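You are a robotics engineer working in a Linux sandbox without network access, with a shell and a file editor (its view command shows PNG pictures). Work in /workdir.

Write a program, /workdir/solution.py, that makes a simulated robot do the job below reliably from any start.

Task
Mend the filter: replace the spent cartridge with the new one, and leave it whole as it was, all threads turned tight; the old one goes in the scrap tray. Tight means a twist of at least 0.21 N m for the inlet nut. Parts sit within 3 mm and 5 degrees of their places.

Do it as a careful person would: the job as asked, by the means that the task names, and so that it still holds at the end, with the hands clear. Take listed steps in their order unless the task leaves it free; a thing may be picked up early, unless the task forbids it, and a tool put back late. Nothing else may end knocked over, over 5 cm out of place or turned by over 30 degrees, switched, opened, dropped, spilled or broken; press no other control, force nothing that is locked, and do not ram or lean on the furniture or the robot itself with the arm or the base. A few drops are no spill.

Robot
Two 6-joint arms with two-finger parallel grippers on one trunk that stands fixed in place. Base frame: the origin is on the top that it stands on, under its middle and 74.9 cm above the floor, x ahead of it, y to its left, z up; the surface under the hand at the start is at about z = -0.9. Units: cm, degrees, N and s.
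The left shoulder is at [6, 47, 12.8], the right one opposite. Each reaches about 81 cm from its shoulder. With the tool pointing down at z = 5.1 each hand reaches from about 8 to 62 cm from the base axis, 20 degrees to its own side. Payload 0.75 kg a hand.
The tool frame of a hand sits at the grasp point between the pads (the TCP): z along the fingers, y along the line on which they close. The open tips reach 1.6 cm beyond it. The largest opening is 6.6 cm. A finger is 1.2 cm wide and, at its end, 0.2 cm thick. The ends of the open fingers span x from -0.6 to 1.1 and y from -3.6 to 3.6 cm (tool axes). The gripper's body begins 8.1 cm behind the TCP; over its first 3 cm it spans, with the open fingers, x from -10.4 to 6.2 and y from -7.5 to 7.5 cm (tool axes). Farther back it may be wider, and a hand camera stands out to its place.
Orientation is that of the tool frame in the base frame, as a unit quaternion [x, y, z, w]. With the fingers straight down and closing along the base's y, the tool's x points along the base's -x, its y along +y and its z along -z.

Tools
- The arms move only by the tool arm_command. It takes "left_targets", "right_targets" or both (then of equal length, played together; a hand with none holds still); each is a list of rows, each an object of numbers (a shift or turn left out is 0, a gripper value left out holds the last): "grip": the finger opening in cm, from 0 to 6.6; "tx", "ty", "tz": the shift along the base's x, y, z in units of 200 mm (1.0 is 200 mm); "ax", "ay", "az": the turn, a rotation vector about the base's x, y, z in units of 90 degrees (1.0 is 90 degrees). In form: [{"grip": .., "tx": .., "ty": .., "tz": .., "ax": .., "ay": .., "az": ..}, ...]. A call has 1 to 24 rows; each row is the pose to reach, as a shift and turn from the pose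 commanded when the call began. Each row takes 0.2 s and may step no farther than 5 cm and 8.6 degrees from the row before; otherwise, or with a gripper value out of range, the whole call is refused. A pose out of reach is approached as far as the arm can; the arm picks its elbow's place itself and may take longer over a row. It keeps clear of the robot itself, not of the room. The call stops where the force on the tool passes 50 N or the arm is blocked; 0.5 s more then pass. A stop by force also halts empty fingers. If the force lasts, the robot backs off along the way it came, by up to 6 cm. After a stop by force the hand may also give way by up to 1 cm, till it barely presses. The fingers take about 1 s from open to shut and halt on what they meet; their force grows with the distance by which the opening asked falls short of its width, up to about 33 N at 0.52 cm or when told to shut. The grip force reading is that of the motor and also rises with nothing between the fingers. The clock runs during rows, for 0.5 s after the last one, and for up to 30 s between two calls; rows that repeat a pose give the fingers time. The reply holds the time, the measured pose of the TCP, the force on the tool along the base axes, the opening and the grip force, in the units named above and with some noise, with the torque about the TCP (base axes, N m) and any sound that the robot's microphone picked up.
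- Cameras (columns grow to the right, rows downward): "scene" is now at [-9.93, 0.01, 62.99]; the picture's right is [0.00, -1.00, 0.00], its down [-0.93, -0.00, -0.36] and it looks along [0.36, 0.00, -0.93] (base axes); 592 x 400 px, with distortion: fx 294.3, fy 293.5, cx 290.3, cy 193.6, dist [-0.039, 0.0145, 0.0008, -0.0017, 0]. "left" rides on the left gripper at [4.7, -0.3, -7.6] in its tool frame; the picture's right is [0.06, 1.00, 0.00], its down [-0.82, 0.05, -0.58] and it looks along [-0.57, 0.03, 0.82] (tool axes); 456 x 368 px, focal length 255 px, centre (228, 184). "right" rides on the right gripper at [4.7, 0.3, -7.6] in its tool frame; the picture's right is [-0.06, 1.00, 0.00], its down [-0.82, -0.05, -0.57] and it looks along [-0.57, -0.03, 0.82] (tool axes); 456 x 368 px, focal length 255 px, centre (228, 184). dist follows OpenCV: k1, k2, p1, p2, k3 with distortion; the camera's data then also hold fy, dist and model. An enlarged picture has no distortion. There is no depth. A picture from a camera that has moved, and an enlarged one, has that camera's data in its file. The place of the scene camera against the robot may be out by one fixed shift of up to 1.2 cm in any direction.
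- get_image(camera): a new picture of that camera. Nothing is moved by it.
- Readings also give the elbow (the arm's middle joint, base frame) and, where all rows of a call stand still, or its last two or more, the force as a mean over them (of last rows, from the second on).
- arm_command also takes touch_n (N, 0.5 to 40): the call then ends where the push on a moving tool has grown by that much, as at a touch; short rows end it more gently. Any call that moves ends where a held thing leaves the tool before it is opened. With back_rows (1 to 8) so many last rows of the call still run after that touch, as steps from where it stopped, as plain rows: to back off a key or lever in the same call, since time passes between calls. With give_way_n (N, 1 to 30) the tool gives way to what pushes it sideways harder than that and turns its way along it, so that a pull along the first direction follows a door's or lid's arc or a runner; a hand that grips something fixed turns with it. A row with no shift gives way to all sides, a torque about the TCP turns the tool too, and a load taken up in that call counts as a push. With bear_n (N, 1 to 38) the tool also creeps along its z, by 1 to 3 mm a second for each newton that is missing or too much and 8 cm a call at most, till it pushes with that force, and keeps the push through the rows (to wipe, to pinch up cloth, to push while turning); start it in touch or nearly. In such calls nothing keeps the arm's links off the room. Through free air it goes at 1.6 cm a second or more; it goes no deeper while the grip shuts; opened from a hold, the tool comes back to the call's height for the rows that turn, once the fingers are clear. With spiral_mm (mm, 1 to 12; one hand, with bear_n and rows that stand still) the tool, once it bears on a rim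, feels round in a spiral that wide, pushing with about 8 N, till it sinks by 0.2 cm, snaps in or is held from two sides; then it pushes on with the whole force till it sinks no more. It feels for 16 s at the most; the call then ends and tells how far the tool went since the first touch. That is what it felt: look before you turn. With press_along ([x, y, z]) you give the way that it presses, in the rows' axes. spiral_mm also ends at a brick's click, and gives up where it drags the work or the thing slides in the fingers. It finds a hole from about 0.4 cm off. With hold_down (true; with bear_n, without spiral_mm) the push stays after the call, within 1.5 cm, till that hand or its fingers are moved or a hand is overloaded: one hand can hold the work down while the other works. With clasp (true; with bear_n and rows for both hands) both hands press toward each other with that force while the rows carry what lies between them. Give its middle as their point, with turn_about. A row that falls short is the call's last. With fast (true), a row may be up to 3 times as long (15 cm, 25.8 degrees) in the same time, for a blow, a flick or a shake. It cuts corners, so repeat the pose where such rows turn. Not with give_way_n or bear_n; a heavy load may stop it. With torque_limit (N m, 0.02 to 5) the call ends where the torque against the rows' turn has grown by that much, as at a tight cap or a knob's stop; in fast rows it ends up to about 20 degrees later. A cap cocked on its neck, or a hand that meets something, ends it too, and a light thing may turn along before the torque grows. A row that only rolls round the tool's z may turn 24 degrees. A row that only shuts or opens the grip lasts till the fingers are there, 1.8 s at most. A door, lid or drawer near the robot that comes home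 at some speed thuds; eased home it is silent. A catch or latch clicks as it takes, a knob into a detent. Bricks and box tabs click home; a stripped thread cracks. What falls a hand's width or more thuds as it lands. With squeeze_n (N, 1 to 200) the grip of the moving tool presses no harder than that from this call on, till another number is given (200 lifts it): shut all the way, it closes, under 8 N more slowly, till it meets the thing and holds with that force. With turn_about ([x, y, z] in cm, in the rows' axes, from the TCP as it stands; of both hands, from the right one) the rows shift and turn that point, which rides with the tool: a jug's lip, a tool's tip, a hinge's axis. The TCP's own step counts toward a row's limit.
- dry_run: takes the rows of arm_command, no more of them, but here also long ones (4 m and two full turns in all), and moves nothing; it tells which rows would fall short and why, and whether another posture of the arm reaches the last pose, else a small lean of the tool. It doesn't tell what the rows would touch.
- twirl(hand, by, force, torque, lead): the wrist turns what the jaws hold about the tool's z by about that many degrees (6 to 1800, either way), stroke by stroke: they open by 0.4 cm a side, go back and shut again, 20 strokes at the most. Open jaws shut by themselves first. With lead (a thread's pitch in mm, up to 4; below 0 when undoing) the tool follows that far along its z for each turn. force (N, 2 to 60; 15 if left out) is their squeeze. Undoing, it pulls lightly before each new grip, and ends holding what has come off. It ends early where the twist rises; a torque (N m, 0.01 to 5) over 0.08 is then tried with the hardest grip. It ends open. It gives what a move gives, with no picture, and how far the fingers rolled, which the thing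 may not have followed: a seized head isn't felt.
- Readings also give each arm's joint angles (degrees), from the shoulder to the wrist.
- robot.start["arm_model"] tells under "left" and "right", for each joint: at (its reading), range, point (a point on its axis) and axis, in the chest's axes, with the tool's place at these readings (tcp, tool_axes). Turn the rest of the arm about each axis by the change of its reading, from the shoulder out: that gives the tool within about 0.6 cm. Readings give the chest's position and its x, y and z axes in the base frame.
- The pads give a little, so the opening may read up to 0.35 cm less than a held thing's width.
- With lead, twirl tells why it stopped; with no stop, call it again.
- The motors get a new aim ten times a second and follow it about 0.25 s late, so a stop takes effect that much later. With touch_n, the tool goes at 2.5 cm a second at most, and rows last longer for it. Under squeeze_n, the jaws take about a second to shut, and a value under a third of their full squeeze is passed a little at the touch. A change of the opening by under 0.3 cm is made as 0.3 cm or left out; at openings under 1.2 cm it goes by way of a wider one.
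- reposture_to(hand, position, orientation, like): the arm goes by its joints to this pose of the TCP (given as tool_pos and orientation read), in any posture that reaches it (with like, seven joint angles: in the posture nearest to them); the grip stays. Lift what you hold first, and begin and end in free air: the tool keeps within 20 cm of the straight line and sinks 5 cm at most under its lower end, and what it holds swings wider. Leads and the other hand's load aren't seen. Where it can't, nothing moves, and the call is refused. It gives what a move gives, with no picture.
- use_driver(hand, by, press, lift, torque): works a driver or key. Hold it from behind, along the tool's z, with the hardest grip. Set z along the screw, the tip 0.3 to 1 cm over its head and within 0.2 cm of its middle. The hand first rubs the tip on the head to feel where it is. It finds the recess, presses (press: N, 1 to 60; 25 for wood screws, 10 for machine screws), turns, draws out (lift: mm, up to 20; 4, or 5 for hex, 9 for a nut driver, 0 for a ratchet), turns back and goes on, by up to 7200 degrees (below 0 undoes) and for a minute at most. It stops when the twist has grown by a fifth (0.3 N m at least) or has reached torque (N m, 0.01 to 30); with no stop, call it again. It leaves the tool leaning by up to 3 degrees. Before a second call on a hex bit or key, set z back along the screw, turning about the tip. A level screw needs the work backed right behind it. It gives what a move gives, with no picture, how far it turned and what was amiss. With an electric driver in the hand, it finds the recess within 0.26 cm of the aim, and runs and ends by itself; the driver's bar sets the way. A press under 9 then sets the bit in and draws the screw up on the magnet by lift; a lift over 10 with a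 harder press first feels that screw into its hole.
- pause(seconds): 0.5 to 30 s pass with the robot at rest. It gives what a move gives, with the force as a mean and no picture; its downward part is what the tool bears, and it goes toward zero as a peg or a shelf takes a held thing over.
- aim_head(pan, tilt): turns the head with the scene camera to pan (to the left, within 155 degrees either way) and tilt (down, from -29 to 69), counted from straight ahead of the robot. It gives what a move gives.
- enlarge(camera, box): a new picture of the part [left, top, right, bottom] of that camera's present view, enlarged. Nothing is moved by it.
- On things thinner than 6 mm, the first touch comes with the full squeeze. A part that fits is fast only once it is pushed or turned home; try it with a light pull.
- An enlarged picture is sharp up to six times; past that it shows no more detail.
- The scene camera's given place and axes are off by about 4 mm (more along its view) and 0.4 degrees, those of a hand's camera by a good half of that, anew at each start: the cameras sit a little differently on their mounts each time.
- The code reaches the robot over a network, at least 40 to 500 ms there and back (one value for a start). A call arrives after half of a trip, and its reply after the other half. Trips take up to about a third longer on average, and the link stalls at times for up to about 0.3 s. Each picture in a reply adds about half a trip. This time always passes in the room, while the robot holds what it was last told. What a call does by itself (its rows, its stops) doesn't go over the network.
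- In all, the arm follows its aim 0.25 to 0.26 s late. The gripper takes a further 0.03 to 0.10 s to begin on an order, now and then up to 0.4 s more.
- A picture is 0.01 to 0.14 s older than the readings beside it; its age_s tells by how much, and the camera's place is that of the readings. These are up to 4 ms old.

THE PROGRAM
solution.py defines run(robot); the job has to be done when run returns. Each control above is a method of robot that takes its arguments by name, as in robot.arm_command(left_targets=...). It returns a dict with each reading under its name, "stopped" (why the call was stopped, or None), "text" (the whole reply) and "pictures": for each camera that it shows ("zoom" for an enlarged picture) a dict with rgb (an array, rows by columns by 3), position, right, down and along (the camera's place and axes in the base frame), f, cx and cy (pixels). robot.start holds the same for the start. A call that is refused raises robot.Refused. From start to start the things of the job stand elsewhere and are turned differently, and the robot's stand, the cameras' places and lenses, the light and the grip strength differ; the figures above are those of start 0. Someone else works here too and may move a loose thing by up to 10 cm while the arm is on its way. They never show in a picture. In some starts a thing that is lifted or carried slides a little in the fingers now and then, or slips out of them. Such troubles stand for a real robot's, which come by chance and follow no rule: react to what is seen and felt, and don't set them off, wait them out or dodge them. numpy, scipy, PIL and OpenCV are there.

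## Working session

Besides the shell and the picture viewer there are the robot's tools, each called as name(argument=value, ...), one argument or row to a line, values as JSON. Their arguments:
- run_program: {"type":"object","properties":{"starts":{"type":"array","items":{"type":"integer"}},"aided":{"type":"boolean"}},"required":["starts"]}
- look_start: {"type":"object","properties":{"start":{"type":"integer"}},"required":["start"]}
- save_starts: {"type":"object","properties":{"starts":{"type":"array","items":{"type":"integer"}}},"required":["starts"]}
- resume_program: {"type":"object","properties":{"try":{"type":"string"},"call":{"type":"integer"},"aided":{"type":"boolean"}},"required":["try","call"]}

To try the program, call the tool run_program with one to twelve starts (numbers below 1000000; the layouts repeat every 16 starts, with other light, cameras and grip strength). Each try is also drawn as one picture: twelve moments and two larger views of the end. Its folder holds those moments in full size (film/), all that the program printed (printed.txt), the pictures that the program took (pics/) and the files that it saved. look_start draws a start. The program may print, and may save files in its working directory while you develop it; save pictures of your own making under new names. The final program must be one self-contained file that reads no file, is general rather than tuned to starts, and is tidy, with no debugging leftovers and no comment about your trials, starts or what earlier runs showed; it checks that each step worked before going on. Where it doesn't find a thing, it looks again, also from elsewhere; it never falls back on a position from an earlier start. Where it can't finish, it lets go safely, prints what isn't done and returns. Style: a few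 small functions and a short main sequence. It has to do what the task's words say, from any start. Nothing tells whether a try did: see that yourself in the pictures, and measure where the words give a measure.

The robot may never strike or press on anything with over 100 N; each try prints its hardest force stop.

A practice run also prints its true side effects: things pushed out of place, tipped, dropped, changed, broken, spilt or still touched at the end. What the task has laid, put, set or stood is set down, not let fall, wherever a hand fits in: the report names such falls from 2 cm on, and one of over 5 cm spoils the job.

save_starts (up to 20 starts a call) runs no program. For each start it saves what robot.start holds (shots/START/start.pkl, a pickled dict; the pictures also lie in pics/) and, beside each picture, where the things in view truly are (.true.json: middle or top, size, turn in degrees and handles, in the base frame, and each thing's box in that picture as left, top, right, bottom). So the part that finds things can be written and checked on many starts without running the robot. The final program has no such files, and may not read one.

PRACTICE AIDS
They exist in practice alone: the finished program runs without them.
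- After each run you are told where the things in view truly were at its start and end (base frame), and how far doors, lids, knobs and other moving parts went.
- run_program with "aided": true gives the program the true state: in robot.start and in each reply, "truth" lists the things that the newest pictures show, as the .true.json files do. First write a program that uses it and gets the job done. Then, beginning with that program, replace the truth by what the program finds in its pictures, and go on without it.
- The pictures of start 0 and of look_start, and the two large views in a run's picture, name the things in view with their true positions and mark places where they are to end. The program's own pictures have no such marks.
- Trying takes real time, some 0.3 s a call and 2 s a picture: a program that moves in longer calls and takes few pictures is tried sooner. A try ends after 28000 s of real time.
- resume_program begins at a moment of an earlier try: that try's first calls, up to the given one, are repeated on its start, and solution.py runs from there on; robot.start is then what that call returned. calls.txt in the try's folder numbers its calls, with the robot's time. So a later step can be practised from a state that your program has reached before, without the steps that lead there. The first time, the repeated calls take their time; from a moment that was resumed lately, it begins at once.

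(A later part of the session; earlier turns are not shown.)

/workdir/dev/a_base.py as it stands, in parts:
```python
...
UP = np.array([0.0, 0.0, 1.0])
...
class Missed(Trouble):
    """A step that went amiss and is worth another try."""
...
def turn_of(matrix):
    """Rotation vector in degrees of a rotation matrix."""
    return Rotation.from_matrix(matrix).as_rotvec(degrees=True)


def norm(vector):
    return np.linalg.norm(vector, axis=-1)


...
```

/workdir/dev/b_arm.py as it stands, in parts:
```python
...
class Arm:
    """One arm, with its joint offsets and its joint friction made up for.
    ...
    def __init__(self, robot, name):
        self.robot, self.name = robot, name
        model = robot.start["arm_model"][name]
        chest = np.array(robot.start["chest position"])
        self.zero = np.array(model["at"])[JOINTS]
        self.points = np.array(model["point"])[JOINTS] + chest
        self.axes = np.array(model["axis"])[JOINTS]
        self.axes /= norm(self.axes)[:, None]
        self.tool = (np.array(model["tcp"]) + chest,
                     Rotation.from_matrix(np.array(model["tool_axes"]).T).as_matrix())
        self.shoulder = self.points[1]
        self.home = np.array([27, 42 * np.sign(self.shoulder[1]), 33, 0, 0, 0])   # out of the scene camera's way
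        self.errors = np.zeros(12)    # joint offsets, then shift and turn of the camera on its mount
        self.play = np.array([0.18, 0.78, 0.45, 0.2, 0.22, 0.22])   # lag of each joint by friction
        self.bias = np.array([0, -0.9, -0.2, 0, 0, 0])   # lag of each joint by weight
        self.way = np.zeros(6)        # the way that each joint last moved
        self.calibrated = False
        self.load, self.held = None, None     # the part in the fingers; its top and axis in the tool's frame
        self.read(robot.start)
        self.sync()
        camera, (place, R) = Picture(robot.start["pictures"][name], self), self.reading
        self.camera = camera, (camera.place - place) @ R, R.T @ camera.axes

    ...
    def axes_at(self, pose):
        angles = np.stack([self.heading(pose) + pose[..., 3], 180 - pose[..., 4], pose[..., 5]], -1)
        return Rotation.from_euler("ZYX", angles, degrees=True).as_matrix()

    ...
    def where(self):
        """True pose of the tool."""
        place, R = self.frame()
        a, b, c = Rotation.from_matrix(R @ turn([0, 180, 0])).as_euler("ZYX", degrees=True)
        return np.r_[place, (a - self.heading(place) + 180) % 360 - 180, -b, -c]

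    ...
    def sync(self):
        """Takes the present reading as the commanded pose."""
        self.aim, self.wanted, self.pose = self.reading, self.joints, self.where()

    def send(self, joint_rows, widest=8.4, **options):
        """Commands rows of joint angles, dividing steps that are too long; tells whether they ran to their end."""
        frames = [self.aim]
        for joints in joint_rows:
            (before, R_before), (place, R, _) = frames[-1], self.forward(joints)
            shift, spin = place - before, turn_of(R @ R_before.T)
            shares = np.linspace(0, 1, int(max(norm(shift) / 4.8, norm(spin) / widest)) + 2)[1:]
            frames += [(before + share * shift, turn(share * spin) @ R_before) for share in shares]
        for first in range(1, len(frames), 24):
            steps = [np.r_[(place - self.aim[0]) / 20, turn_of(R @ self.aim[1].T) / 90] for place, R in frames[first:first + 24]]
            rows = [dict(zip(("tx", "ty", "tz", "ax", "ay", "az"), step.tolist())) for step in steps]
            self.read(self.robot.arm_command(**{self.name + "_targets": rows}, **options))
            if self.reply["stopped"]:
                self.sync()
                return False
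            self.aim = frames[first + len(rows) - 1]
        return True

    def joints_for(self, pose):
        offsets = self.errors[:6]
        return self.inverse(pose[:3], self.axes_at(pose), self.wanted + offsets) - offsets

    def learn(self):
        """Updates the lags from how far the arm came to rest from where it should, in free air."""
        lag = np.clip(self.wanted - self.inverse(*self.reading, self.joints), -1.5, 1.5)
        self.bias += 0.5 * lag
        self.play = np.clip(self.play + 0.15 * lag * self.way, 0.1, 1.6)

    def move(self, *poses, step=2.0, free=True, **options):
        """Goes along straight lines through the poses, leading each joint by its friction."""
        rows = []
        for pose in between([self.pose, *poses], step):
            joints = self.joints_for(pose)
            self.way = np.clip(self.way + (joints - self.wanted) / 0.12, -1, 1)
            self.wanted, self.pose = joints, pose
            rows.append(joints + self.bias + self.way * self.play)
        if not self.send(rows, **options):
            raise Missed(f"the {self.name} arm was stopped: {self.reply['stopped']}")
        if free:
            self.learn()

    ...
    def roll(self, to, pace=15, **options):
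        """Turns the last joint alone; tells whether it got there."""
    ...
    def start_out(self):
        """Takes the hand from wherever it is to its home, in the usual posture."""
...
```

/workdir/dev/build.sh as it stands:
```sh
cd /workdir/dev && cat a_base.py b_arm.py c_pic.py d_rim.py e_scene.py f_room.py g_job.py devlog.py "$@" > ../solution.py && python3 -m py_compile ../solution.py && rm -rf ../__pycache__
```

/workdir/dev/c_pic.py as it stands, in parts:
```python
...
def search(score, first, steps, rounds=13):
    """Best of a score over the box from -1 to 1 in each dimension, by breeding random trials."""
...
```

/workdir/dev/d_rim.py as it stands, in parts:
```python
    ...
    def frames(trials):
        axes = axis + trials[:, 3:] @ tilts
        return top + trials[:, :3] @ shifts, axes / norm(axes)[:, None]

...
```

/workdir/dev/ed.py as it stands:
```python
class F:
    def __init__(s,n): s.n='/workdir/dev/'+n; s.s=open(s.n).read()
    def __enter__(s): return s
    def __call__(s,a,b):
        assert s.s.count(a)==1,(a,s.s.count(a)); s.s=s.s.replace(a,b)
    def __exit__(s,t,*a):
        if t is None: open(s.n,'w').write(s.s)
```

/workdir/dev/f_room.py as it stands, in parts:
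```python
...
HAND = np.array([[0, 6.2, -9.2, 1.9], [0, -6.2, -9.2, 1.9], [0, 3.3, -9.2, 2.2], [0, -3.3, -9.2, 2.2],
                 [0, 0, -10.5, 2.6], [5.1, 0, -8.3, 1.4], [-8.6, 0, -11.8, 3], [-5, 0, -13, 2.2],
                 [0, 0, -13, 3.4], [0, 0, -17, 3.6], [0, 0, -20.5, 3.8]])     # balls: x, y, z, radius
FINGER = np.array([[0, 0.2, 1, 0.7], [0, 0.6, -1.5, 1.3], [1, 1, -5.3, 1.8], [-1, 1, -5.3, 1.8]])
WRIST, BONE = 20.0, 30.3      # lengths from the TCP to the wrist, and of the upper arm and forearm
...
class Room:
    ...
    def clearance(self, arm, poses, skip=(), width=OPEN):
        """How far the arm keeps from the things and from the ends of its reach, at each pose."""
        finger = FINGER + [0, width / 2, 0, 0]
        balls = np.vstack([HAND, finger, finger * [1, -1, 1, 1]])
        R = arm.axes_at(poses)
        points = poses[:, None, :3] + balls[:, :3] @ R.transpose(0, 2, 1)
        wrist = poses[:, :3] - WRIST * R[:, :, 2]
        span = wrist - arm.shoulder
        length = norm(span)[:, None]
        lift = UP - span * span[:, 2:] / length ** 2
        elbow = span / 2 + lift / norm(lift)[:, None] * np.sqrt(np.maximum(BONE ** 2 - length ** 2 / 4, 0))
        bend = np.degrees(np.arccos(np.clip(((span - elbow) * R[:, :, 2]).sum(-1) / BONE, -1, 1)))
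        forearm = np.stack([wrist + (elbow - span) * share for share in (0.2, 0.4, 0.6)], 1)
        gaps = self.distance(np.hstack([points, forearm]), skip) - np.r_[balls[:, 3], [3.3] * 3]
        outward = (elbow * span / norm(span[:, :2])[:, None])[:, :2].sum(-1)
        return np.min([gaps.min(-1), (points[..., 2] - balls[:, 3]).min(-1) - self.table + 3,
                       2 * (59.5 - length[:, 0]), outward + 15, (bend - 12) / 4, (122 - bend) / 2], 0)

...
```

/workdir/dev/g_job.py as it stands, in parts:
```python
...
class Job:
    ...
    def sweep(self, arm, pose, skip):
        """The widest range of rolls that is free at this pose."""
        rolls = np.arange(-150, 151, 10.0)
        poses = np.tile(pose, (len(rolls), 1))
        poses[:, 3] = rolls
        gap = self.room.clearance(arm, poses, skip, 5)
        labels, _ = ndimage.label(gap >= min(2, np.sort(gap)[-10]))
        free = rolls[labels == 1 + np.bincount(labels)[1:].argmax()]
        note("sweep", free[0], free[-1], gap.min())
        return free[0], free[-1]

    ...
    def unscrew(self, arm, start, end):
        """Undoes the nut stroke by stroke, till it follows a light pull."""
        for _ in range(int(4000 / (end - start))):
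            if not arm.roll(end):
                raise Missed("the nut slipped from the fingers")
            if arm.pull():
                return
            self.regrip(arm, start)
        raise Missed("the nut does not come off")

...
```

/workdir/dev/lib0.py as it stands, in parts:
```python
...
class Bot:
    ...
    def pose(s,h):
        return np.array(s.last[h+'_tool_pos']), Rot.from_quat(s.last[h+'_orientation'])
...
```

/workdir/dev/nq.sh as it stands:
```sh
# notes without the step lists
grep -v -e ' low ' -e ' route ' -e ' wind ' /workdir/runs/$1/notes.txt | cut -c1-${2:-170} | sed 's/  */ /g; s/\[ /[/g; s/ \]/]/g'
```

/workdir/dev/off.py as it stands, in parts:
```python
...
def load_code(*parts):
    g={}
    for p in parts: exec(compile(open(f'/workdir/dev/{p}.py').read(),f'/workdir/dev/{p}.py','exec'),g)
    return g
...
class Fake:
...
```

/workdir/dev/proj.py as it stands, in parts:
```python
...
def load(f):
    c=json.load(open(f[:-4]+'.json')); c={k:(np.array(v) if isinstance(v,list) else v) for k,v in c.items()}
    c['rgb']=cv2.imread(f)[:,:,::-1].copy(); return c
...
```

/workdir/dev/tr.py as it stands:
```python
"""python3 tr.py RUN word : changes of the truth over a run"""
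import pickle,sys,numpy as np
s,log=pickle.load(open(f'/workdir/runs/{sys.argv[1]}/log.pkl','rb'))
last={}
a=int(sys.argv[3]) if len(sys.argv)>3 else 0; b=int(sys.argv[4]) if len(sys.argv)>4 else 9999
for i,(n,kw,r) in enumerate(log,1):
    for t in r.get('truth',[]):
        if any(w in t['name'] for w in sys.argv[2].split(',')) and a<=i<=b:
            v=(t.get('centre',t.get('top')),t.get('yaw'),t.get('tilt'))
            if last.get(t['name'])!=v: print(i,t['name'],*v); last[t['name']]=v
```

```bash
cd /workdir/dev; cat > e6.py <<'E'
def _run(robot):
    import re
    job=Job(robot); arm=job.arms[0]
    for a in job.arms: a.start_out()
    robot.aim_head(pan=0,tilt=69)
    rnd=np.random.default_rng(1); out=[]
    while len(out)<260:
        r=rnd.uniform(36,70); z=rnd.uniform(1,26); roll=rnd.uniform(-150,150) if len(out)%2 else rnd.uniform(-50,50); tilt=rnd.choice([0,0,12,24,36])
        poses=np.array([[6+r*np.cos(a),47+r*np.sin(a),z,roll,tilt,0] for a in np.radians(np.r_[-60,np.linspace(-78,-108,22)])])
        R=arm.axes_at(poses); w=poses[0,:3]-20*R[0,:,2]
        if norm(w-arm.shoulder)>58.5: continue
        poses=np.vstack([(poses[:1]+arm.home)/2,poses]); R=arm.axes_at(poses)
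        rows=[dict(zip(("tx","ty","tz","ax","ay","az"),np.r_[(p[:3]-arm.aim[0])/20,turn_of(Q@arm.aim[1].T)/90].tolist())) for p,Q in zip(poses,R)]
        t=robot.dry_run(left_targets=rows)['text']
        out.append((poses,t))
    pickle.dump(out,open('dry.pkl','wb'))
E
sh build.sh e6.py
```

```text
(no output)
```

run_program(
  starts=[60],
  aided=true,
)

```text
start 60: the program ran to its end; ended at 97 s after 265 calls; force stops 0; side effects: none; picture: runs/030_start60/film.png
truly, at the start (base frame, cm): new cartridge middle [-4.9, -14.2, 0.9], turned 50.0 degrees; filter housing middle [5.1, 9.0, 7.7], turned -93.0 degrees; inlet nut middle [5.1, 9.0, 13.5], turned -93.0 degrees; scrap top [0.4, -25.8, -0.5], turned -93.0 degrees; leaflet middle [24.5, 9.2, 12.8], turned -102.0 degrees; scrap tray middle [0.4, -25.8, 0.8], turned -93.0 degrees
truly, at the end (base frame, cm): new cartridge middle [-4.9, -14.2, 0.9], turned 50.0 degrees; filter housing middle [5.1, 9.0, 7.7], turned -93.0 degrees; inlet nut middle [5.1, 9.0, 13.5], turned -93.0 degrees; scrap top [0.4, -25.8, -0.5], turned -93.0 degrees; leaflet middle [24.5, 9.2, 12.8], turned -102.0 degrees
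```

```bash
cd /workdir/dev; sh build.sh; python3 - <<'E'
import pickle
d=pickle.load(open('../runs/030_start60/dry.pkl','rb'))
for p,t in d[:6]: print(p[1].round(1),t[:600],'\n')
E
```

```text
[ 32.7   0.8  24.8 -35.6  36.    0. ] left hand would fall short: row 18, 19, 20, 21, 22, 23, 24 (row 18: the arm would meet the robot's body; short by 1.5 cm and 2.0 degrees; no clear posture reaches the last pose from here) 

[29.3  6.6 11.6 98.3 36.   0. ] left hand would fall short: row 9, 10, 11, 12, 13, 14, 15, 16, 17, 18, 19, 20, 21, 22, 23, 24 (row 9: the arm would meet the robot's body; short by 1.2 cm and 1.0 degrees; no clear posture reaches the last pose from here; it does with the tool turned by [-12.0, 2.0, -9.0] degrees about the base axes) 

[ 31.    3.8  14.7 -47.2  36.    0. ] left hand would fall short: row 14, 15, 16, 17, 18, 19, 20, 21, 22, 23, 24 (row 14: the arm would meet the robot's body; short by 0.9 cm and 1.0 degrees; no clear posture reaches the last pose from here) 

[33.1 -0.   9.2 86.5 24.   0. ] left hand would fall short: row 11, 12, 13, 14, 15, 16, 17, 18, 19, 20, 21, 22, 23, 24 (row 11: the arm would meet the robot's body; short by 1.5 cm and 2.0 degrees; another posture of the arm reaches the last pose) 

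[ 29.2   6.9  12.3 -36.6   0.    0. ] left hand would fall short: row 14, 15, 16, 17, 18, 19, 20, 21, 22, 23, 24 (row 14: the arm would meet the robot's body; short by 0.8 cm and 1.0 degrees; no clear posture reaches the last pose from here; it does with the tool turned by [-5.0, -30.0, 0.0] degrees about the base axes) 

[27.5  9.8  7.6 75.1 12.   0. ] left hand would fall short: row 12, 13, 14, 15, 16, 17, 18, 19, 20, 21, 22, 23, 24 (row 12: the arm would meet the robot's body; short by 1.1 cm and 1.0 degrees; no clear posture reaches the last pose from here; it does with the tool turned by [-12.0, 8.0, -3.0] degrees about the base axes) 
```

```bash
cd /workdir/dev; cat > t12.py <<'E'
from off import *
import re
G=load_code('a_base','b_arm','c_pic','d_rim','e_scene','f_room'); globals().update(G)
start=pickle.load(open('/workdir/shots/12/start.pkl','rb')); arm=Arm(Fake(start),'left')
d=pickle.load(open('../runs/030_start60/dry.pkl','rb'))
def mast(P):
    x,y,z=np.moveaxis(P,-1,0)
    g=[np.hypot((x-.5)*.949+(z-9)*.315,y)-1.8]
    for px,py,radius,top in [(0,0,5.4,5.5),(0,0,4,8.6)]:
        out,over=np.hypot(x-px,y-py)-radius,z-top
        g.append(np.where((out>0)&(over>0),np.hypot(out,over),np.maximum(out,over)))
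    return np.array(g)
res=[]
for p,t in d:
    m=re.search(r"\(row (\d+): the arm would meet the robot's body; short by ([\d.]+) cm",t)
    if not m: print(t[:150]); continue
    k=int(m[1])-1
    if k<3: print('early',k); continue
    sh=float(m[2])/norm(p[k,:3]-p[k-1,:3]); pose=p[k]+(p[k-1]-p[k])*min(sh,1)
    finger=FINGER+[0,3.3,0,0]; balls=np.vstack([HAND,finger,finger*[1,-1,1,1]]); R=arm.axes_at(pose)
    P=pose[:3]+balls[:,:3]@R.T; w=pose[:3]-20*R[:,2]; span=w-arm.shoulder; L=norm(span); lift=UP-span*span[2]/L**2
    el=span/2+lift/norm(lift)*np.sqrt(BONE**2-L*L/4)
    fa=np.array([w+(el-span)*s for s in (.2,.4,.6)]); fine=np.array([w+(el-span)*s for s in np.linspace(0,1,31)])
    g=mast(np.vstack([P,fa]))-np.r_[balls[:,3],[3.3]*3]
    o,b=np.unravel_index(g.argmin(),g.shape)
    res.append((b,o,g.min(),mast(fine).min()-3.3,mast(fine).min(0).argmin(),*pose[:5]))
res=np.array(res)
for b in np.unique(res[:,0]):
    for o in range(3):
        s=res[(res[:,0]==b)&(res[:,1]==o)]
        if len(s): print(int(b),o,len(s),np.percentile(s[:,2],[0,25,50,75,100]))
print(res[res[:,0]>=19][:,[0,2,3,4,5,6,7,8,9]])
print(res[np.argsort(-res[:,2])[:15]])
E
python3 t12.py
```

```text
every row is in reach
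every row is in reach
left hand would fall short: row 2, 3, 4, 5, 6, 7, 8, 9, 10, 11, 12, 13, 14, 15, 16, 17, 18, 19, 20, 21, 22, 23, 24 (row 2: joint 5, 6 at its end (1 is
every row is in reach
left hand would fall short: row 12, 13, 14, 15, 16, 17, 18, 19, 20, 21, 22, 23, 24 (row 12: joint 6 at its end (1 is at the shoulder); short by 0.4 cm
every row is in reach
every row is in reach
every row is in reach
every row is in reach
every row is in reach
every row is in reach
every row is in reach
every row is in reach
every row is in reach
every row is in reach
every row is in reach
every row is in reach
left hand would fall short: row 3, 4, 5, 6, 7, 8, 9, 10, 11, 12, 13, 14, 15, 16, 17, 18, 19, 20, 21, 22, 23, 24 (row 3: joint 6 at its end (1 is at th
left hand would fall short: row 3, 4, 5, 6, 7, 8, 9, 10, 11, 12, 13, 14, 15, 16, 17, 18, 19, 20, 21, 22, 23, 24 (row 3: joint 6 at its end (1 is at th
every row is in reach
left hand would fall short: row 3, 4, 5, 6, 7, 8, 9, 10, 11, 12, 13, 14, 15, 16, 17, 18, 19, 20, 21, 22, 23, 24 (row 3: joint 6 at its end (1 is at th
every row is in reach
every row is in reach
every row is in reach
every row is in reach
every row is in reach
every row is in reach
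left hand would fall short: row 7, 8, 9, 10, 11, 12, 13, 14, 15, 16, 17, 18, 19, 20, 21, 22, 23, 24 (row 7: joint 6 at its end (1 is at the shoulder);
every row is in reach
every row is in reach
left hand would fall short: row 2, 3, 4, 5, 6, 7, 8, 9, 10, 11, 12, 13, 14, 15, 16, 17, 18, 19, 20, 21, 22, 23, 24 (row 2: joint 6 at its end (1 is at
every row is in reach
every row is in reach
every row is in reach
every row is in reach
left hand would fall short: row 3, 4, 5, 6, 7, 8, 9, 10, 11, 12, 13, 14, 15, 16, 17, 18, 19, 20, 21, 22, 23, 24 (row 3: joint 6 at its end (1 is at th
left hand would fall short: row 13, 14, 15, 16, 17, 18, 19, 20, 21, 22, 23, 24 (row 13: joint 6 at its end (1 is at the shoulder); short by 0.4 cm and
every row is in reach
left hand would fall short: row 3, 4, 5, 6, 7, 8, 9, 10, 11, 12, 13, 14, 15, 16, 17, 18, 19, 20, 21, 22, 23, 24 (row 3: joint 6 at its end (1 is at th
left hand would fall short: row 2, 3, 4, 5, 6, 7, 8, 9, 10, 11, 12, 13, 14, 15, 16, 17, 18, 19, 20, 21, 22, 23, 24 (row 2: joint 6 at its end (1 is at
every row is in reach
left hand would fall short: row 2, 3, 4, 5, 6, 7, 8, 9, 10, 11, 12, 13, 14, 15, 16, 17, 18, 19, 20, 21, 22, 23, 24 (row 2: joint 6 at its end (1 is at
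left hand would fall short: row 11, 12, 13, 14, 15, 16, 17, 18, 19, 20, 21, 22, 23, 24 (row 11: joint 5 at its end (1 is at the shoulder); short by 0.
every row is in reach
left hand would fall short: row 3, 4, 5, 6, 7, 8, 9, 10, 11, 12, 13, 14, 15, 16, 17, 18, 19, 20, 21, 22, 23, 24 (row 3: joint 6 at its end (1 is at th
left hand would fall short: row 14, 15, 16, 17, 18, 19, 20, 21, 22, 23, 24 (row 14: joint 6 at its end (1 is at the shoulder); short by 0.3 cm and 76.
left hand would fall short: row 3, 4, 5, 6, 7, 8, 9, 10, 11, 12, 13, 14, 15, 16, 17, 18, 19, 20, 21, 22, 23, 24 (row 3: joint 6 at its end (1 is at th
left hand would fall short: row 3, 4, 5, 6, 7, 8, 9, 10, 11, 12, 13, 14, 15, 16, 17, 18, 19, 20, 21, 22, 23, 24 (row 3: joint 6 at its end (1 is at th
0 0 2 [0.26 0.33 0.4  0.46 0.53]
1 0 32 [-0.4  -0.17  0.01  0.23  0.82]
3 0 1 [0.37 0.37 0.37 0.37 0.37]
5 0 15 [-0.59 -0.16 -0.1  -0.03  0.94]
5 2 2 [-0.57 -0.34 -0.1   0.13  0.36]
6 0 51 [-0.61 -0.37 -0.18  0.01  0.21]
9 0 1 [-0.74 -0.74 -0.74 -0.74 -0.74]
10 0 5 [-1.33 -1.16 -1.12 -0.73 -0.23]
11 0 4 [-0.47 -0.39 -0.05  0.29  0.37]
11 1 2 [0.2  0.35 0.51 0.67 0.82]
11 2 4 [-0.76 -0.76 -0.62 -0.22  0.59]
12 0 1 [0.88 0.88 0.88 0.88 0.88]
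12 1 2 [-0.37 -0.12  0.12  0.37  0.62]
13 0 5 [-0.14  0.03  0.04  0.09  0.3 ]
13 1 1 [-0.01 -0.01 -0.01 -0.01 -0.01]
15 0 10 [-0.59 -0.43 -0.34 -0.27 -0.07]
15 1 11 [-0.77 -0.57 -0.23  0.05  2.49]
15 2 4 [-0.72 -0.7  -0.57 -0.42 -0.39]
16 0 7 [-0.59 -0.49 -0.18 -0.11  0.27]
16 1 4 [-0.44 -0.08  0.07  0.11  0.12]
16 2 2 [-0.43 -0.34 -0.24 -0.15 -0.05]
17 0 12 [-0.09  0.03  0.35  0.49  0.61]
17 1 5 [-0.27 -0.16  0.03  0.04  0.56]
17 2 4 [-0.53 -0.01  0.19  0.23  0.27]
18 0 10 [-0.2  -0.1   0.14  0.32  0.37]
18 1 1 [0.38 0.38 0.38 0.38 0.38]
19 0 14 [0.68 1.04 1.28 1.34 1.48]
[[ 19.     1.     1.     6.     7.89  -7.26   9.24  86.53  24.  ]
 [ 19.     1.48   1.28   8.     2.95 -20.12   1.99   2.86  36.  ]
 [ 19.     1.08   1.07   5.     5.93  -4.5   15.66 101.91  24.  ]
 [ 19.     1.31   1.26   5.    -0.48 -17.14   2.4  -11.44  36.  ]
 [ 19.     1.34   1.32   5.    -2.17  -9.5    7.25 -30.21  12.  ]
 [ 19.     1.32   1.25   7.    -2.31 -11.58  12.    -8.36  12.  ]
 [ 19.     1.34   1.24   7.     0.   -12.04   9.23  10.69  12.  ]
 [ 19.     1.4    1.03   8.    -6.05 -12.56   4.27 -52.06  24.  ]
 [ 19.     1.03   0.71   8.   -10.52 -14.04   9.32 -47.92  36.  ]
 [ 19.     1.38   1.26   7.    -3.77 -15.49  11.02 -14.94  24.  ]
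 [ 19.     1.03   0.95   5.     4.49 -10.79  15.    53.8   24.  ]
 [ 19.     1.15   0.97   4.    11.81  -7.19  10.34  75.07  36.  ]
 [ 19.     1.25   1.09   4.     7.71 -14.56  10.43  37.5   36.  ]
 [ 19.     0.68   0.59   7.    -7.5  -14.98   3.1  -39.72  36.  ]]
[[  15.      1.      2.49   11.85   10.      7.63   -6.6     1.66 -104.58   24.  ]
 [  19.      0.      1.48    1.28    8.      2.95  -20.12    1.99    2.86   36.  ]
 [  19.      0.      1.4     1.03    8.     -6.05  -12.56    4.27  -52.06   24.  ]
 [  19.      0.      1.38    1.26    7.     -3.77  -15.49   11.02  -14.94   24.  ]
 [  19.      0.      1.34    1.32    5.     -2.17   -9.5     7.25  -30.21   12.  ]
 [  19.      0.      1.34    1.24    7.      0.    -12.04    9.23   10.69   12.  ]
 [  19.      0.      1.32    1.25    7.     -2.31  -11.58   12.     -8.36   12.  ]
 [  19.      0.      1.31    1.26    5.     -0.48  -17.14    2.4   -11.44   36.  ]
 [  19.      0.      1.25    1.09    4.      7.71  -14.56   10.43   37.5    36.  ]
 [  19.      0.      1.15    0.97    4.     11.81   -7.19   10.34   75.07   36.  ]
 [  19.      0.      1.08    1.07    5.      5.93   -4.5    15.66  101.91   24.  ]
 [  19.      0.      1.03    0.71    8.    -10.52  -14.04    9.32  -47.92   36.  ]
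 [  19.      0.      1.03    0.95    5.      4.49  -10.79   15.     53.8    24.  ]
 [  19.      0.      1.      1.      6.      7.89   -7.26    9.24   86.53   24.  ]
 [   5.      0.      0.94    1.15    6.      2.89  -10.11    4.67   30.21   12.  ]]
```

```bash
cd /workdir/dev; python3 - <<'E'
from ed import F
with F('b_arm.py') as rep:
    rep('''"""Commands rows of joint angles, dividing steps that are too long; tells whether they ran to their end."""''','''"""Commands rows of joint angles, dividing steps that are too long; False if a torque limit ends them."""''')
    rep('''            if self.reply["stopped"]:
                self.sync()
                return False
            self.aim = frames[first + len(rows) - 1]
''','''            self.aim = frames[first + len(rows) - 1]
            stop = self.reply["stopped"] or "out of reach" in self.reply["text"] and "out of reach"
            if stop:
                self.sync()
                if "torque" in stop:
                    return False
                self.caution += 0 if "held thing" in stop else 0.6
                raise Missed(f"the {self.name} hand did not get there ({stop})")
''')
    rep('''        if not self.send(rows, **options):
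            raise Missed(f"the {self.name} arm was stopped: {self.reply['stopped']}")
''','''        self.send(rows)
''')
    rep("def move(self, *poses, step=2.0, free=True, **options):","def move(self, *poses, step=2.0, free=True):")
    rep("        self.bias += 0.5 * lag\n","        self.bias = np.clip(self.bias + 0.5 * lag, -3, 3)\n")
    rep("        self.calibrated = False\n","        self.caution = 0              # room that it is given on top, once it has been stopped\n        self.calibrated = False\n")
with F('f_room.py') as rep:
    rep("[3.3] * 3]","4.7, 3.6, 3.3]")
    rep("(bend - 12) / 4, (122 - bend) / 2], 0)","(bend - 12) / 4, (122 - bend) / 2], 0) - arm.caution")
with F('g_job.py') as rep:
    rep("gap >= min(2, np.sort(gap)[-10])","gap >= min(2.7, np.sort(gap)[-10])")
    rep("""            if not arm.roll(end):
                raise Missed("the nut slipped from the fingers")
""","""            arm.roll(end)
""")
E
sh build.sh; grep -n -B1 -A1 sweep ../runs/028_start41/notes.txt | cut -c1-150
```

```text
37-[42] plan inlet nut [1.66] left [ 8.13  4.6  14.36  0.    0.    0.  ] [ 2.   20.    1.39  0.    0.    0.  ] True
38:[42] sweep -40.00 150.00 0.48
39-[44] look inlet nut [ 8.13  4.63 14.62] [-0.    0.03  0.  ] 1.24
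--
314-[441] in hand inlet nut [ 0.03  0.08 -0.17] [-1.06  0.08  0.01] 1.14 [1.07] 2.81
315:[442] sweep -50.00 150.00 0.78
316-[445] in hand inlet nut [ 0.05  0.   -0.05] [-0.87 -1.32  0.04] 1.15 [1.09] 2.81
```

run_program(
  starts=[60,57,76],
  aided=true,
)

```text
start 60: the program ran to its end; ended at 1865 s after 1131 calls; force stops 0; side effects: none; picture: runs/031_start60/film.png
truly, at the start (base frame, cm): new cartridge middle [-4.9, -14.2, 0.9], turned 50.0 degrees; filter housing middle [5.1, 9.0, 7.7], turned -93.0 degrees; inlet nut middle [5.1, 9.0, 13.5], turned -93.0 degrees; scrap top [0.4, -25.8, -0.5], turned -93.0 degrees; leaflet middle [24.5, 9.2, 12.8], turned -102.0 degrees; scrap tray middle [0.4, -25.8, 0.8], turned -93.0 degrees
truly, at the end (base frame, cm): filter housing middle [5.2, 8.9, 7.7], turned -94.0 degrees; inlet nut middle [5.1, 9.0, 13.5], turned -88.0 degrees; spent cartridge middle [0.2, -25.5, 1.3], turned -78.0 degrees; scrap top [0.4, -25.8, -0.5], turned -93.0 degrees; leaflet middle [24.5, 9.2, 12.8], turned -102.0 degrees
The filter is mended.

start 57: the program ran to its end; ended at 1211 s after 654 calls; force stops 0; side effects: none; picture: runs/031_start57/film.png
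truly, at the start (base frame, cm): new cartridge middle [5.6, -9.0, 0.9], turned -131.0 degrees; filter housing middle [8.6, 4.4, 7.5], turned -93.0 degrees; inlet nut middle [8.6, 4.4, 13.3], turned 14.0 degrees; scrap top [1.7, -23.3, -0.5], turned -102.0 degrees; leaflet middle [24.5, -1.5, 11.6], turned -100.0 degrees; scrap tray middle [1.7, -23.3, 0.7], turned -102.0 degrees
truly, at the end (base frame, cm): filter housing middle [8.6, 4.5, 7.5], turned 9.0 degrees; inlet nut middle [8.6, 4.4, 13.2], turned -70.0 degrees; spent cartridge middle [2.4, -21.8, 1.3], turned -36.0 degrees; scrap top [1.7, -23.3, -0.5], turned -102.0 degrees
The filter is mended.

start 76: the program ran to its end; ended at 2072 s after 1219 calls; force stops 0; side effects: none; picture: runs/031_start76/film.png
truly, at the start (base frame, cm): new cartridge middle [-4.9, -14.2, 0.9], turned 50.0 degrees; filter housing middle [5.1, 9.0, 7.7], turned -93.0 degrees; inlet nut middle [5.1, 9.0, 13.5], turned -93.0 degrees; scrap top [0.4, -25.8, -0.5], turned -93.0 degrees; leaflet middle [24.5, 9.2, 12.8], turned -102.0 degrees; scrap tray middle [0.4, -25.8, 0.8], turned -93.0 degrees
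truly, at the end (base frame, cm): filter housing middle [5.2, 9.0, 7.7], turned -92.0 degrees; inlet nut middle [5.1, 9.0, 13.5], turned -64.0 degrees; spent cartridge middle [1.0, -25.8, 1.3], turned -80.0 degrees; scrap top [0.4, -25.8, -0.5], turned -93.0 degrees; leaflet middle [24.5, 9.2, 12.8], turned -102.0 degrees
The filter is mended.
```

```bash
cd /workdir; for r in 60 57 76; do echo == $r; sh dev/nq.sh 031_start$r | grep -e MISSED -e LOCATED -e thread -e tight -e SOUND -e 'seated inlet' -e cpu -e plan -e sweep -e calibrate; done
```

```text
== 60
[39] calibrate left [0.08 0.28 0.23 3.48 -1.02 -1.37 0.05 -0.01 -0.17 0.07 -0.18 -0.11 4.6 8.74 14.64 1.03] 
[45] LOCATED new cartridge [-5.53 -14.3 2.49]
[45] plan inlet nut [1.65] left [4.6 8.74 14.19 0. 0. 0.] [0. 24. 0.88 0. 0. 0.] True
[45] sweep 70.00 150.00 -0.35
[404] plan housing [1.69] left [4.6 8.74 10.36 15. 0. 0.] [-10. 16. 6.3 0. 0. 0.] True
[429] plan pile of rings [2.84] left [4.6 8.74 9.6 15. 0. 0.] [-10. 28. 1.05 0. 0. 0.] True
[455] plan spent cartridge [15.28 inf 12.92 3.32] right [4.6 8.74 6.48 0. 12. 0.] [-0.15 -25.71 1.99 0. 12. 0.] True
[482] calibrate right [0.43 0.35 0.39 -1.28 0.68 -3.05 0.01 -0.08 -0.14 0.02 -0.09 -0.08 4.67 8.85 7.67 1.02] 
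[520] plan new cartridge [29.9 17.84 17.19] right [-5.53 -14.3 1.59 0. 0. 0.] [-16. -12. 1.59 0. 0. 0.] False
[522] MISSED the new cartridge is not where it was
[534] LOCATED new cartridge [1.38 -10.1 2.49]
[537] plan new cartridge [31.7 23.55 19.12] right [1.38 -10.1 1.59 -30. 12. 0.] [-16. -12. 1.59 0. 12. 0.] False
[564] plan new cartridge [16.57 5.63 15.18] left [-16.1 -11.81 1.7 30. 24. 0.] [4.6 8.74 6.48 -15. 24. 0.] True
[582] MISSED the new cartridge slid in the fingers
[594] LOCATED new cartridge [-16.12 -12.43 2.49]
[597] plan new cartridge [16.53 5.58 15.18] left [-16.12 -12.43 1.59 30. 24. 0.] [4.6 8.74 6.48 -15. 24. 0.] True
[647] thread new cartridge [-0.07 -0.13 -9.96 0.03 0.46 -0.12] -0.39
[658] plan pile of rings [7.84 0.05] left [-10.06 27.91 1.22 0. 0. 0.] [4.6 8.74 9.6 15. 0. 0.] True
[693] thread pile of rings [-0.07 0.05 -6.24 -0.35 0.12 0.19] -0.32
[703] plan housing [6.69 0.06] left [-10. 15.88 6.61 0. 0. 0.] [4.6 8.74 10.36 15. 0. 0.] True
[747] thread housing [-0.01 0.04 -9.05 -0.16 0.41 0.22] -0.35
[756] plan inlet nut [6.68 0.] left [0.04 23.84 1.06 0. 0. 0.] [4.6 8.74 14.19 0. 0. 0.] True
[764] sweep 70.00 150.00 -0.39
[775] thread inlet nut [-0.06 -0.07 -0.55 -0.24 0.06 -0.14] -0.35
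[1122] tight [0.34 0.5]
[1126] seated inlet nut [-0.01 -0. -0.01]
[1131] cpu 46.83
== 57
[38] calibrate left [0.04 -0.05 -0.24 -2.34 1.49 -2.06 0.22 -0.13 0.25 0.03 -0.1 -0.08 8.75 4.72 14.62 1.] 
[45] LOCATED new cartridge [6.04 -8.34 2.8]
[45] plan inlet nut [1.69] left [8.75 4.72 14.17 0. 0. 0.] [0. 18. 1.22 0. 0. 0.] True
[45] sweep -40.00 150.00 1.04
[196] plan housing [1.99] left [8.75 4.72 10.42 -30. 0. 0.] [10. 22. 6.46 0. 0. 0.] True
[221] plan pile of rings [2.79] left [8.75 4.72 9.67 -15. 0. 0.] [-8. 12. 1.35 0. 0. 0.] True
[248] plan spent cartridge [17.21 18.69 10.44 0.62] right [8.75 4.72 6.66 -45. 0. 0.] [2.46 -22.11 2.3 0. 0. 0.] True
[275] calibrate right [1. 0.09 0.51 -3.03 -1.76 -4.54 0.09 0.05 -0.02 0.09 0.02 -0.02 8.89 4.25 7.77 1.] 
[313] LOCATED spent cartridge [3.02 -20.97 2.8]
[314] plan new cartridge [15.08 7.34 19.5] left [6.04 -8.34 1.9 -105. 12. 0.] [8.75 4.72 6.66 -45. 12. 0.] True
[373] thread new cartridge [0.02 -0.09 -9.76 0.19 0.49 0.08] -0.44
[384] plan pile of rings [7.86 0.24] left [-8. 12.07 1.22 0. 0. 0.] [8.75 4.72 9.67 -15. 0. 0.] True
[426] thread pile of rings [0.03 -0.1 -6.2 -0.09 0.15 0.24] -0.44
[436] plan housing [6.99 0.18] left [10.12 21.74 6.39 0. 0. 0.] [8.75 4.72 10.42 -30. 0. 0.] True
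[483] thread housing [0.04 -0.08 -8.79 -0.23 0.07 0.03] -0.41
[492] plan inlet nut [6.79 0.05] left [0.01 17.82 1.21 0. 0. 0.] [8.75 4.72 14.17 0. 0. 0.] True
[500] sweep -40.00 150.00 1.05
[514] thread inlet nut [-0.03 -0.04 -0.92 0.09 0.25 0.12] -0.72
[645] tight [0.48]
[649] seated inlet nut [-0.02 -0.02 -0.]
[654] cpu 29.78
== 76
[38] calibrate left [-0.53 -0.05 -0.02 3.5 -0.78 -1.1 -0.35 -0.12 0.05 -0.12 0.05 0.07 4.99 8.72 14.99 1.03] 
[44] LOCATED new cartridge [-4.98 -14.47 2.81]
[44] plan inlet nut [1.63] left [4.99 8.72 14.54 0. 0. 0.] [0. 24. 1.2 0. 0. 0.] True
[44] sweep -10.00 150.00 -0.06
[262] plan housing [1.64] left [4.99 8.72 10.71 0. 0. 0.] [-10. 14. 6.64 0. 0. 0.] True
[286] plan pile of rings [2.43] left [4.99 8.72 9.94 15. 0. 0.] [-10. 26. 1.37 0. 0. 0.] True
[313] plan spent cartridge [16.23 inf 12.27 2.58] right [4.99 8.72 6.82 0. 12. 0.] [0.47 -25.87 2.31 0. 12. 0.] True
[339] calibrate right [0.1 0.31 0.19 -1.25 0.92 -2.83 0.18 0.2 -0.35 -0.13 0.02 -0.03 5. 8.82 7.88 1.02] 
[376] plan new cartridge [29.31 18.06 18.17] left [-4.98 -14.47 1.91 -45. 36. 0.] [4.99 8.72 6.82 -30. 36. 0.] True
[393] MISSED the new cartridge slid in the fingers
[408] plan new cartridge [29.19 17.94 18.05] left [-5.41 -14.39 2.13 -45. 36. 0.] [4.99 8.72 6.82 -30. 36. 0.] True
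[433] thread new cartridge [-0.05 -0.2 -1.08 0.62 0.26 0.38] 8.52
[442] thread new cartridge [-0.05 -0.16 -1.11 1.3 0.46 1.11] 8.50
[449] thread new cartridge [-0.1 -0.1 -0.58 0.84 0.47 0.56] 8.52
[456] thread new cartridge [0.15 -0.2 -0.58 0.34 0.44 0.33] 8.52
[463] thread new cartridge [0.4 -0.07 -0.64 0.93 0.31 1.] 8.46
[470] thread new cartridge [-0.05 -0.13 -0.56 0.4 0.04 0.72] 8.53
[477] thread new cartridge [0.46 -0.33 -0.59 1. 0.36 0.69] 8.50
[484] thread new cartridge [0.29 0.19 -0.69 0.67 0.3 1.06] 8.41
[491] thread new cartridge [-0.06 -0.27 -0.56 0.6 0.33 0.71] 8.54
[498] thread new cartridge [0.6 -0.05 -0.7 0.93 0.22 1.07] 8.39
[505] thread new cartridge [0. -0.02 -0.61 0.32 0.27 0.54] 8.48
[512] thread new cartridge [0.46 -0.41 -0.58 -0.01 0.05 0.32] 8.51
[520] thread new cartridge [0.59 0.02 -0.71 0.52 0.05 0.92] 8.38
[527] thread new cartridge [-0.13 -0.26 -0.55 -0.06 0.03 0.45] 8.54
[535] thread new cartridge [0.77 -0.29 -0.65 0.4 0.12 0.88] 8.44
[537] MISSED the new cartridge does not go down to its place
[558] MISSED the new cartridge is not where it was
[571] LOCATED new cartridge [-14.51 -9.52 2.81]
[574] plan new cartridge [15.63 5.61 16.23] left [-14.51 -9.52 1.91 45. 24. 0.] [4.99 8.72 6.82 -15. 24. 0.] True
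[626] thread new cartridge [-0.1 -0.24 -9.97 -0.19 0.34 -0.04] -0.38
[637] plan pile of rings [7.43 0.05] left [-9.94 26.07 1.47 0. 0. 0.] [4.99 8.72 9.94 15. 0. 0.] True
[677] thread pile of rings [0.02 -0.11 -6.27 0.49 0.16 0.07] -0.34
[687] plan housing [6.64 0.] left [-9.98 13.68 6.73 0. 0. 0.] [4.99 8.72 10.71 0. 0. 0.] True
[704] thread housing [0.04 0.12 0.04 0.23 0.51 0.03] 8.76
[708] thread housing [0.29 0.16 0.14 -0.06 0.59 -0.37] 8.86
[713] thread housing [0.38 -0.01 0.14 0.03 0.57 -0.7] 8.85
[717] thread housing [0.43 0.3 0.13 0.14 0.51 -0.46] 8.85
[726] thread housing [-0.14 0.03 -1.95 0.04 -0.36 -0.77] 6.76
[731] thread housing [0.03 0.08 -0.62 0.16 0.33 -0.31] 6.75
[736] thread housing [0.13 -0.02 -0.61 0.29 -0.14 -0.14] 6.75
[741] thread housing [0.15 0.09 -0.62 0.27 0.11 -0.06] 6.74
[746] thread housing [-0.1 0.09 -0.61 0.32 -0.17 -0.45] 6.75
[751] thread housing [0.19 0.02 -0.65 0.36 -0.22 -0.06] 6.71
[756] thread housing [-0.03 0.22 -0.64 -0. 0.24 -0.38] 6.72
[779] thread housing [-0.04 -0.02 -6.16 -0.23 -0.26 -0.83] 1.20
[783] thread housing [-0.03 0.19 -0.24 -0.18 0.32 -0.6] 1.55
[791] thread housing [-0.03 -0.03 -1.55 0.19 0.01 -0.31] 0.25
[796] thread housing [-0.04 0.01 -0.6 0.15 0.66 -0.17] 0.26
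[801] thread housing [-0.02 -0.03 -0.58 0.09 0.09 -0.23] 0.27
[806] thread housing [-0. 0.02 -0.6 0.09 0.75 -0.1] 0.25
[811] thread housing [-0.05 0.06 -0.58 -0.33 0.48 -0.65] 0.27
[816] thread housing [-0.02 0.01 -0.58 0.25 0.18 0.] 0.28
[821] thread housing [-0.06 0.04 -0.58 0.03 0.91 -0.27] 0.27
[826] thread housing [-0.08 0.03 -0.57 -0.3 0.09 -0.39] 0.28
[831] thread housing [-0.02 0.03 -0.6 0.27 0.6 0.07] 0.25
[836] thread housing [-0.05 0.05 -0.58 -0.33 0.81 -0.51] 0.27
[841] thread housing [0. 0.01 -0.56 0.22 0.03 0.01] 0.29
[846] thread housing [-0.02 0.08 -0.56 0.38 1.16 0.13] 0.30
[851] thread housing [-0.05 0.06 -0.55 -0.16 0.49 -0.49] 0.30
[856] thread housing [-0.02 0.07 -0.59 0.27 0.6 0.07] 0.26
[858] MISSED the housing does not go down to its place
[880] plan housing [6.64 0.] left [-9.74 14.22 6.66 0. 0. 0.] [4.99 8.72 10.71 0. 0. 0.] True
[898] thread housing [0.16 -0.12 -0.43 0.06 0.29 -0.32] 8.28
[902] thread housing [0.09 -0.05 -0.41 0.17 0.28 -0.15] 8.30
[907] thread housing [0.07 -0.13 -0.47 0.35 0.04 -0.07] 8.25
[912] thread housing [0.32 0.08 -0.39 -0.15 0.7 -0.41] 8.32
[945] thread housing [-0.04 0.03 -8.99 -0.02 -0.06 -0.51] -0.27
[954] plan inlet nut [6.66 0.] left [-0.17 23.76 1.32 0. 0. 0.] [4.99 8.72 14.54 0. 0. 0.] True
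[961] sweep -10.00 150.00 0.24
[971] thread inlet nut [0.09 -0.05 -0.53 0.08 -0.03 0.25] -0.33
[1210] tight [0.5]
[1214] seated inlet nut [-0. -0.02 -0.04]
[1219] cpu 47.50
```

```bash
cd /workdir/dev; sh nq.sh 031_start60 | grep -e 'in hand new' -e 'look new' -e 'grasp new'; sh nq.sh 031_start76 | grep -e 'in hand new' -e 'look new' -e 'in hand housing' -e 'look housing' -e 'grasp housing' -e 'grasp new' -e seated; python3 tr.py 031_start76 housing 690 900 | cut -c1-60 | awk 'NR<26 || NR%8==0'; python3 tr.py 031_start76 "new" 410 450
```

```text
[522] look new cartridge [-6.18 -13.62 1.89] [-0.65 0.68 -0.61] 0.02
[539] look new cartridge [1.6 -9.98 2.54] [0.22 0.12 0.05] 1.39
[541] grasp new cartridge [0.06 -0.04 -0.2 0.12 -0.27 0.04] 4.10 4.32
[543] in hand new cartridge [-0.12 -0.02 -0.12] [0.46 -0.51 -0.09] 1.19 [1.47] 4.10
[546] in hand new cartridge [0.06 0.03 -0.04] [0.64 0.37 -0.13] 1.09 [2.01] 4.10
[556] look new cartridge [-16.1 -11.81 2.6] [0.02 0.06 -0.08] 1.16
[567] look new cartridge [-16.59 -11.59 2.55] [-0.49 0.22 -0.05] 1.26
[569] grasp new cartridge [-0.36 0.19 -0.76 0.36 -0.32 0.19] 4.19 4.32
[571] in hand new cartridge [-0.03 0. 0.19] [2.45 6.44 -0.58] 0.41 [0.19] 4.18
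[600] look new cartridge [-16.56 -12.15 2.55] [-0.44 0.28 0.06] 1.26
[604] grasp new cartridge [0.02 -0.01 0.14 -0.16 0.13 -0.12] 4.18 4.32
[606] in hand new cartridge [-0.12 -0. -0.11] [0.24 0.63 -0.1] 1.03 [1.39] 4.18
[610] in hand new cartridge [-0.04 0.01 0.05] [-0.19 -0.31 0.08] 1.01 [1.44] 4.18
[651] look new cartridge [4.57 8.67 7.43] [0.03 0.05 -0.02] 0.76
[264] look housing [4.99 8.64 12.47] [0. -0.08 0.05] 0.90
[266] grasp housing [-0.09 -0.05 -0.14 -0.17 -0.2 0.05] 5.07 5.22
[268] in hand housing [0.06 -0.14 -0.06] [-0.4 0.68 0.] 1.14 [1.8] 5.07
[271] in hand housing [-0.04 -0.04 0.56] [-1.07 -0.36 0.01] 1.26 [1.51] 5.07
[280] look housing [-9.98 13.68 8.43] [0.06 -0.12 -0.24] 1.31
[379] look new cartridge [-5.41 -14.39 3.03] [-0.43 0.08 0.21] 0.96
[381] grasp new cartridge [-0.21 -0.06 -0.59 0.31 -0.22 0.43] 4.07 4.34
[383] in hand new cartridge [-0.93 0.27 2.4] [-11.67 2.8 11.23] 0.69 [0.97] 4.07
[411] look new cartridge [-5.52 -14.44 3.06] [-0.11 -0.05 0.03] 0.96
[416] grasp new cartridge [-0.12 0.15 -0.43 0.24 -0.35 0.47] 4.07 4.34
[418] in hand new cartridge [-0.6 0.09 0.63] [-5.52 0.99 4.56] 0.62 [1.64] 4.07
[422] in hand new cartridge [-0.7 -0.12 0.73] [-4.79 -0.87 5.04] 0.85 [0.31] 4.07
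[549] in hand new cartridge [-0.53 0.07 0.64] [-0.14 0.21 0.17] 0.84 [0.65] 4.07
[558] look new cartridge [-14.31 -12.13 3.12] [0.01 -0.21 -0.32] 0.20
[577] look new cartridge [-14.82 -9.35 3.04] [-0.31 0.17 0.23] 1.23
[580] grasp new cartridge [0.16 -0.01 -0.43 -0.22 0.17 -0.16] 4.20 4.34
[582] in hand new cartridge [-0.1 0.06 -0.25] [6.17 -0.35 -2.31] 0.72 [0.95] 4.20
[586] in hand new cartridge [-0.11 0.01 0.06] [-5.59 0.92 2.06] 0.96 [1.28] 4.20
[630] look new cartridge [4.94 8.62 7.8] [0.05 0.13 0.01] 0.76
[630] seated new cartridge [-0.05 -0.1 0.08]
[681] seated pile of rings [0.04 -0.04 0.05]
[689] look housing [-9.98 13.68 8.43] [-0. 0.01 0.01] 1.28
[691] grasp housing [-0.01 0.12 -0.28 -0.28 -0.17 -0.12] 5.07 5.22
[693] in hand housing [0.07 -0.1 -0.19] [0.56 0.58 0.01] 1.23 [1.46] 5.07
[696] in hand housing [-0.04 -0.04 -0.02] [-0.21 -0.48 -0.01] 1.27 [1.69] 5.07
[867] in hand housing [0.04 0.04 0.57] [1.34 0.5 0.04] 1.16 [1.6] 5.07
[876] look housing [-9.74 14.22 8.36] [0.13 -0.07 -0.29] 1.17
[882] look housing [-9.74 14.27 8.43] [0. 0.05 0.06] 1.29
[886] grasp housing [-0.05 -0.01 -0.11 0.01 -0.13 0.03] 5.07 5.22
[888] in hand housing [0.04 0.01 -0.23] [0.78 0.69 0.01] 1.17 [1.5] 5.07
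[891] in hand housing [0.14 -0.02 -0.08] [0.3 -0.33 0.] 1.24 [1.71] 5.07
[949] look housing [5.04 8.82 12.6] [0.1 0.07 0.01] 0.90
[949] seated housing [0.05 0.1 0.19]
[1214] seated inlet nut [-0. -0.02 -0.04]
690 filter housing [-9.8, 13.9, 3.7] -116.0 0
692 filter housing [-9.9, 13.9, 6.9] -115.0 0
694 filter housing [-9.8, 13.7, 8.9] -115.0 0
695 filter housing [5.5, 12.9, 20.5] -91.0 1
697 filter housing [5.3, 8.8, 16.3] -91.0 2
698 filter housing [5.0, 8.9, 16.3] -91.0 2
699 filter housing [5.2, 8.9, 16.2] -91.0 2
700 filter housing [5.0, 9.0, 16.3] -91.0 2
701 filter housing [5.1, 9.0, 16.3] -91.0 2
702 filter housing [5.2, 9.0, 16.3] -91.0 1
703 filter housing [5.2, 9.0, 16.2] -91.0 1
704 filter housing [5.2, 9.1, 16.2] -91.0 0
705 filter housing [5.5, 9.1, 16.8] -91.0 1
706 filter housing [5.5, 9.1, 16.3] -90.0 1
707 filter housing [5.5, 9.1, 16.3] -91.0 1
709 filter housing [5.5, 9.1, 17.1] -91.0 1
710 filter housing [5.6, 8.9, 16.3] -91.0 1
711 filter housing [5.6, 9.0, 16.3] -91.0 1
713 filter housing [5.6, 9.0, 16.3] -90.0 1
714 filter housing [5.6, 9.0, 16.8] -90.0 1
715 filter housing [5.6, 9.2, 16.3] -90.0 1
717 filter housing [5.6, 9.3, 16.3] -90.0 1
718 filter housing [5.7, 9.2, 17.3] -90.0 1
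719 filter housing [5.1, 9.0, 16.3] -91.0 1
720 filter housing [5.1, 9.0, 15.3] -91.0 2
727 filter housing [5.1, 9.0, 14.7] -91.0 1
740 filter housing [5.3, 9.1, 14.2] -91.0 0
753 filter housing [5.2, 9.2, 14.2] -91.0 1
764 filter housing [5.2, 9.1, 12.5] -91.0 1
772 filter housing [5.2, 9.1, 10.0] -91.0 1
781 filter housing [5.2, 9.2, 9.0] -91.0 1
794 filter housing [5.2, 9.0, 7.7] -91.0 1
807 filter housing [5.2, 9.1, 8.1] -91.0 1
818 filter housing [5.2, 9.1, 8.1] -91.0 1
828 filter housing [5.2, 9.1, 7.8] -91.0 1
839 filter housing [5.2, 9.1, 7.8] -91.0 1
852 filter housing [5.2, 9.1, 8.2] -91.0 2
865 filter housing [-5.6, 18.0, 10.8] -111.0 1
885 filter housing [-9.5, 14.4, 3.7] -116.0 0
895 filter housing [5.2, 8.9, 16.7] -92.0 1
410 new cartridge [-5.0, -14.3, 0.9] 53.0 0
416 new cartridge [-5.1, -14.1, 0.9] 52.0 0
417 new cartridge [-5.2, -14.1, 3.9] 52.0 0
418 new cartridge [-5.2, -14.1, 4.0] 52.0 0
419 new cartridge [-5.3, -14.1, 6.0] 52.0 0
420 new cartridge [5.5, 13.7, 19.1] 78.0 9
421 new cartridge [5.5, 13.8, 18.9] 78.0 9
423 new cartridge [6.1, 10.2, 16.2] 78.0 15
424 new cartridge [6.0, 10.3, 15.9] 78.0 15
425 new cartridge [6.1, 10.3, 16.0] 78.0 14
426 new cartridge [5.7, 10.2, 15.9] 78.0 15
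427 new cartridge [6.0, 10.3, 15.9] 78.0 14
428 new cartridge [5.9, 10.1, 15.7] 78.0 14
429 new cartridge [5.9, 10.2, 15.3] 78.0 14
430 new cartridge [5.9, 10.1, 15.1] 78.0 14
431 new cartridge [5.9, 10.2, 14.9] 78.0 14
432 new cartridge [5.9, 10.1, 14.9] 78.0 15
434 new cartridge [5.9, 10.1, 16.0] 77.0 15
435 new cartridge [5.9, 10.2, 16.1] 78.0 15
436 new cartridge [5.9, 10.2, 15.8] 78.0 14
437 new cartridge [5.9, 10.2, 15.5] 78.0 14
438 new cartridge [5.9, 10.2, 15.2] 78.0 14
439 new cartridge [5.9, 10.1, 14.9] 78.0 15
441 new cartridge [5.9, 10.0, 14.9] 78.0 15
442 new cartridge [5.9, 10.1, 14.9] 79.0 15
443 new cartridge [6.0, 10.1, 15.8] 78.0 15
444 new cartridge [5.9, 10.1, 15.4] 78.0 15
445 new cartridge [5.9, 10.2, 15.3] 78.0 15
446 new cartridge [5.9, 10.2, 14.9] 78.0 15
447 new cartridge [5.9, 10.1, 14.9] 78.0 15
450 new cartridge [5.9, 10.1, 15.8] 77.0 15
```

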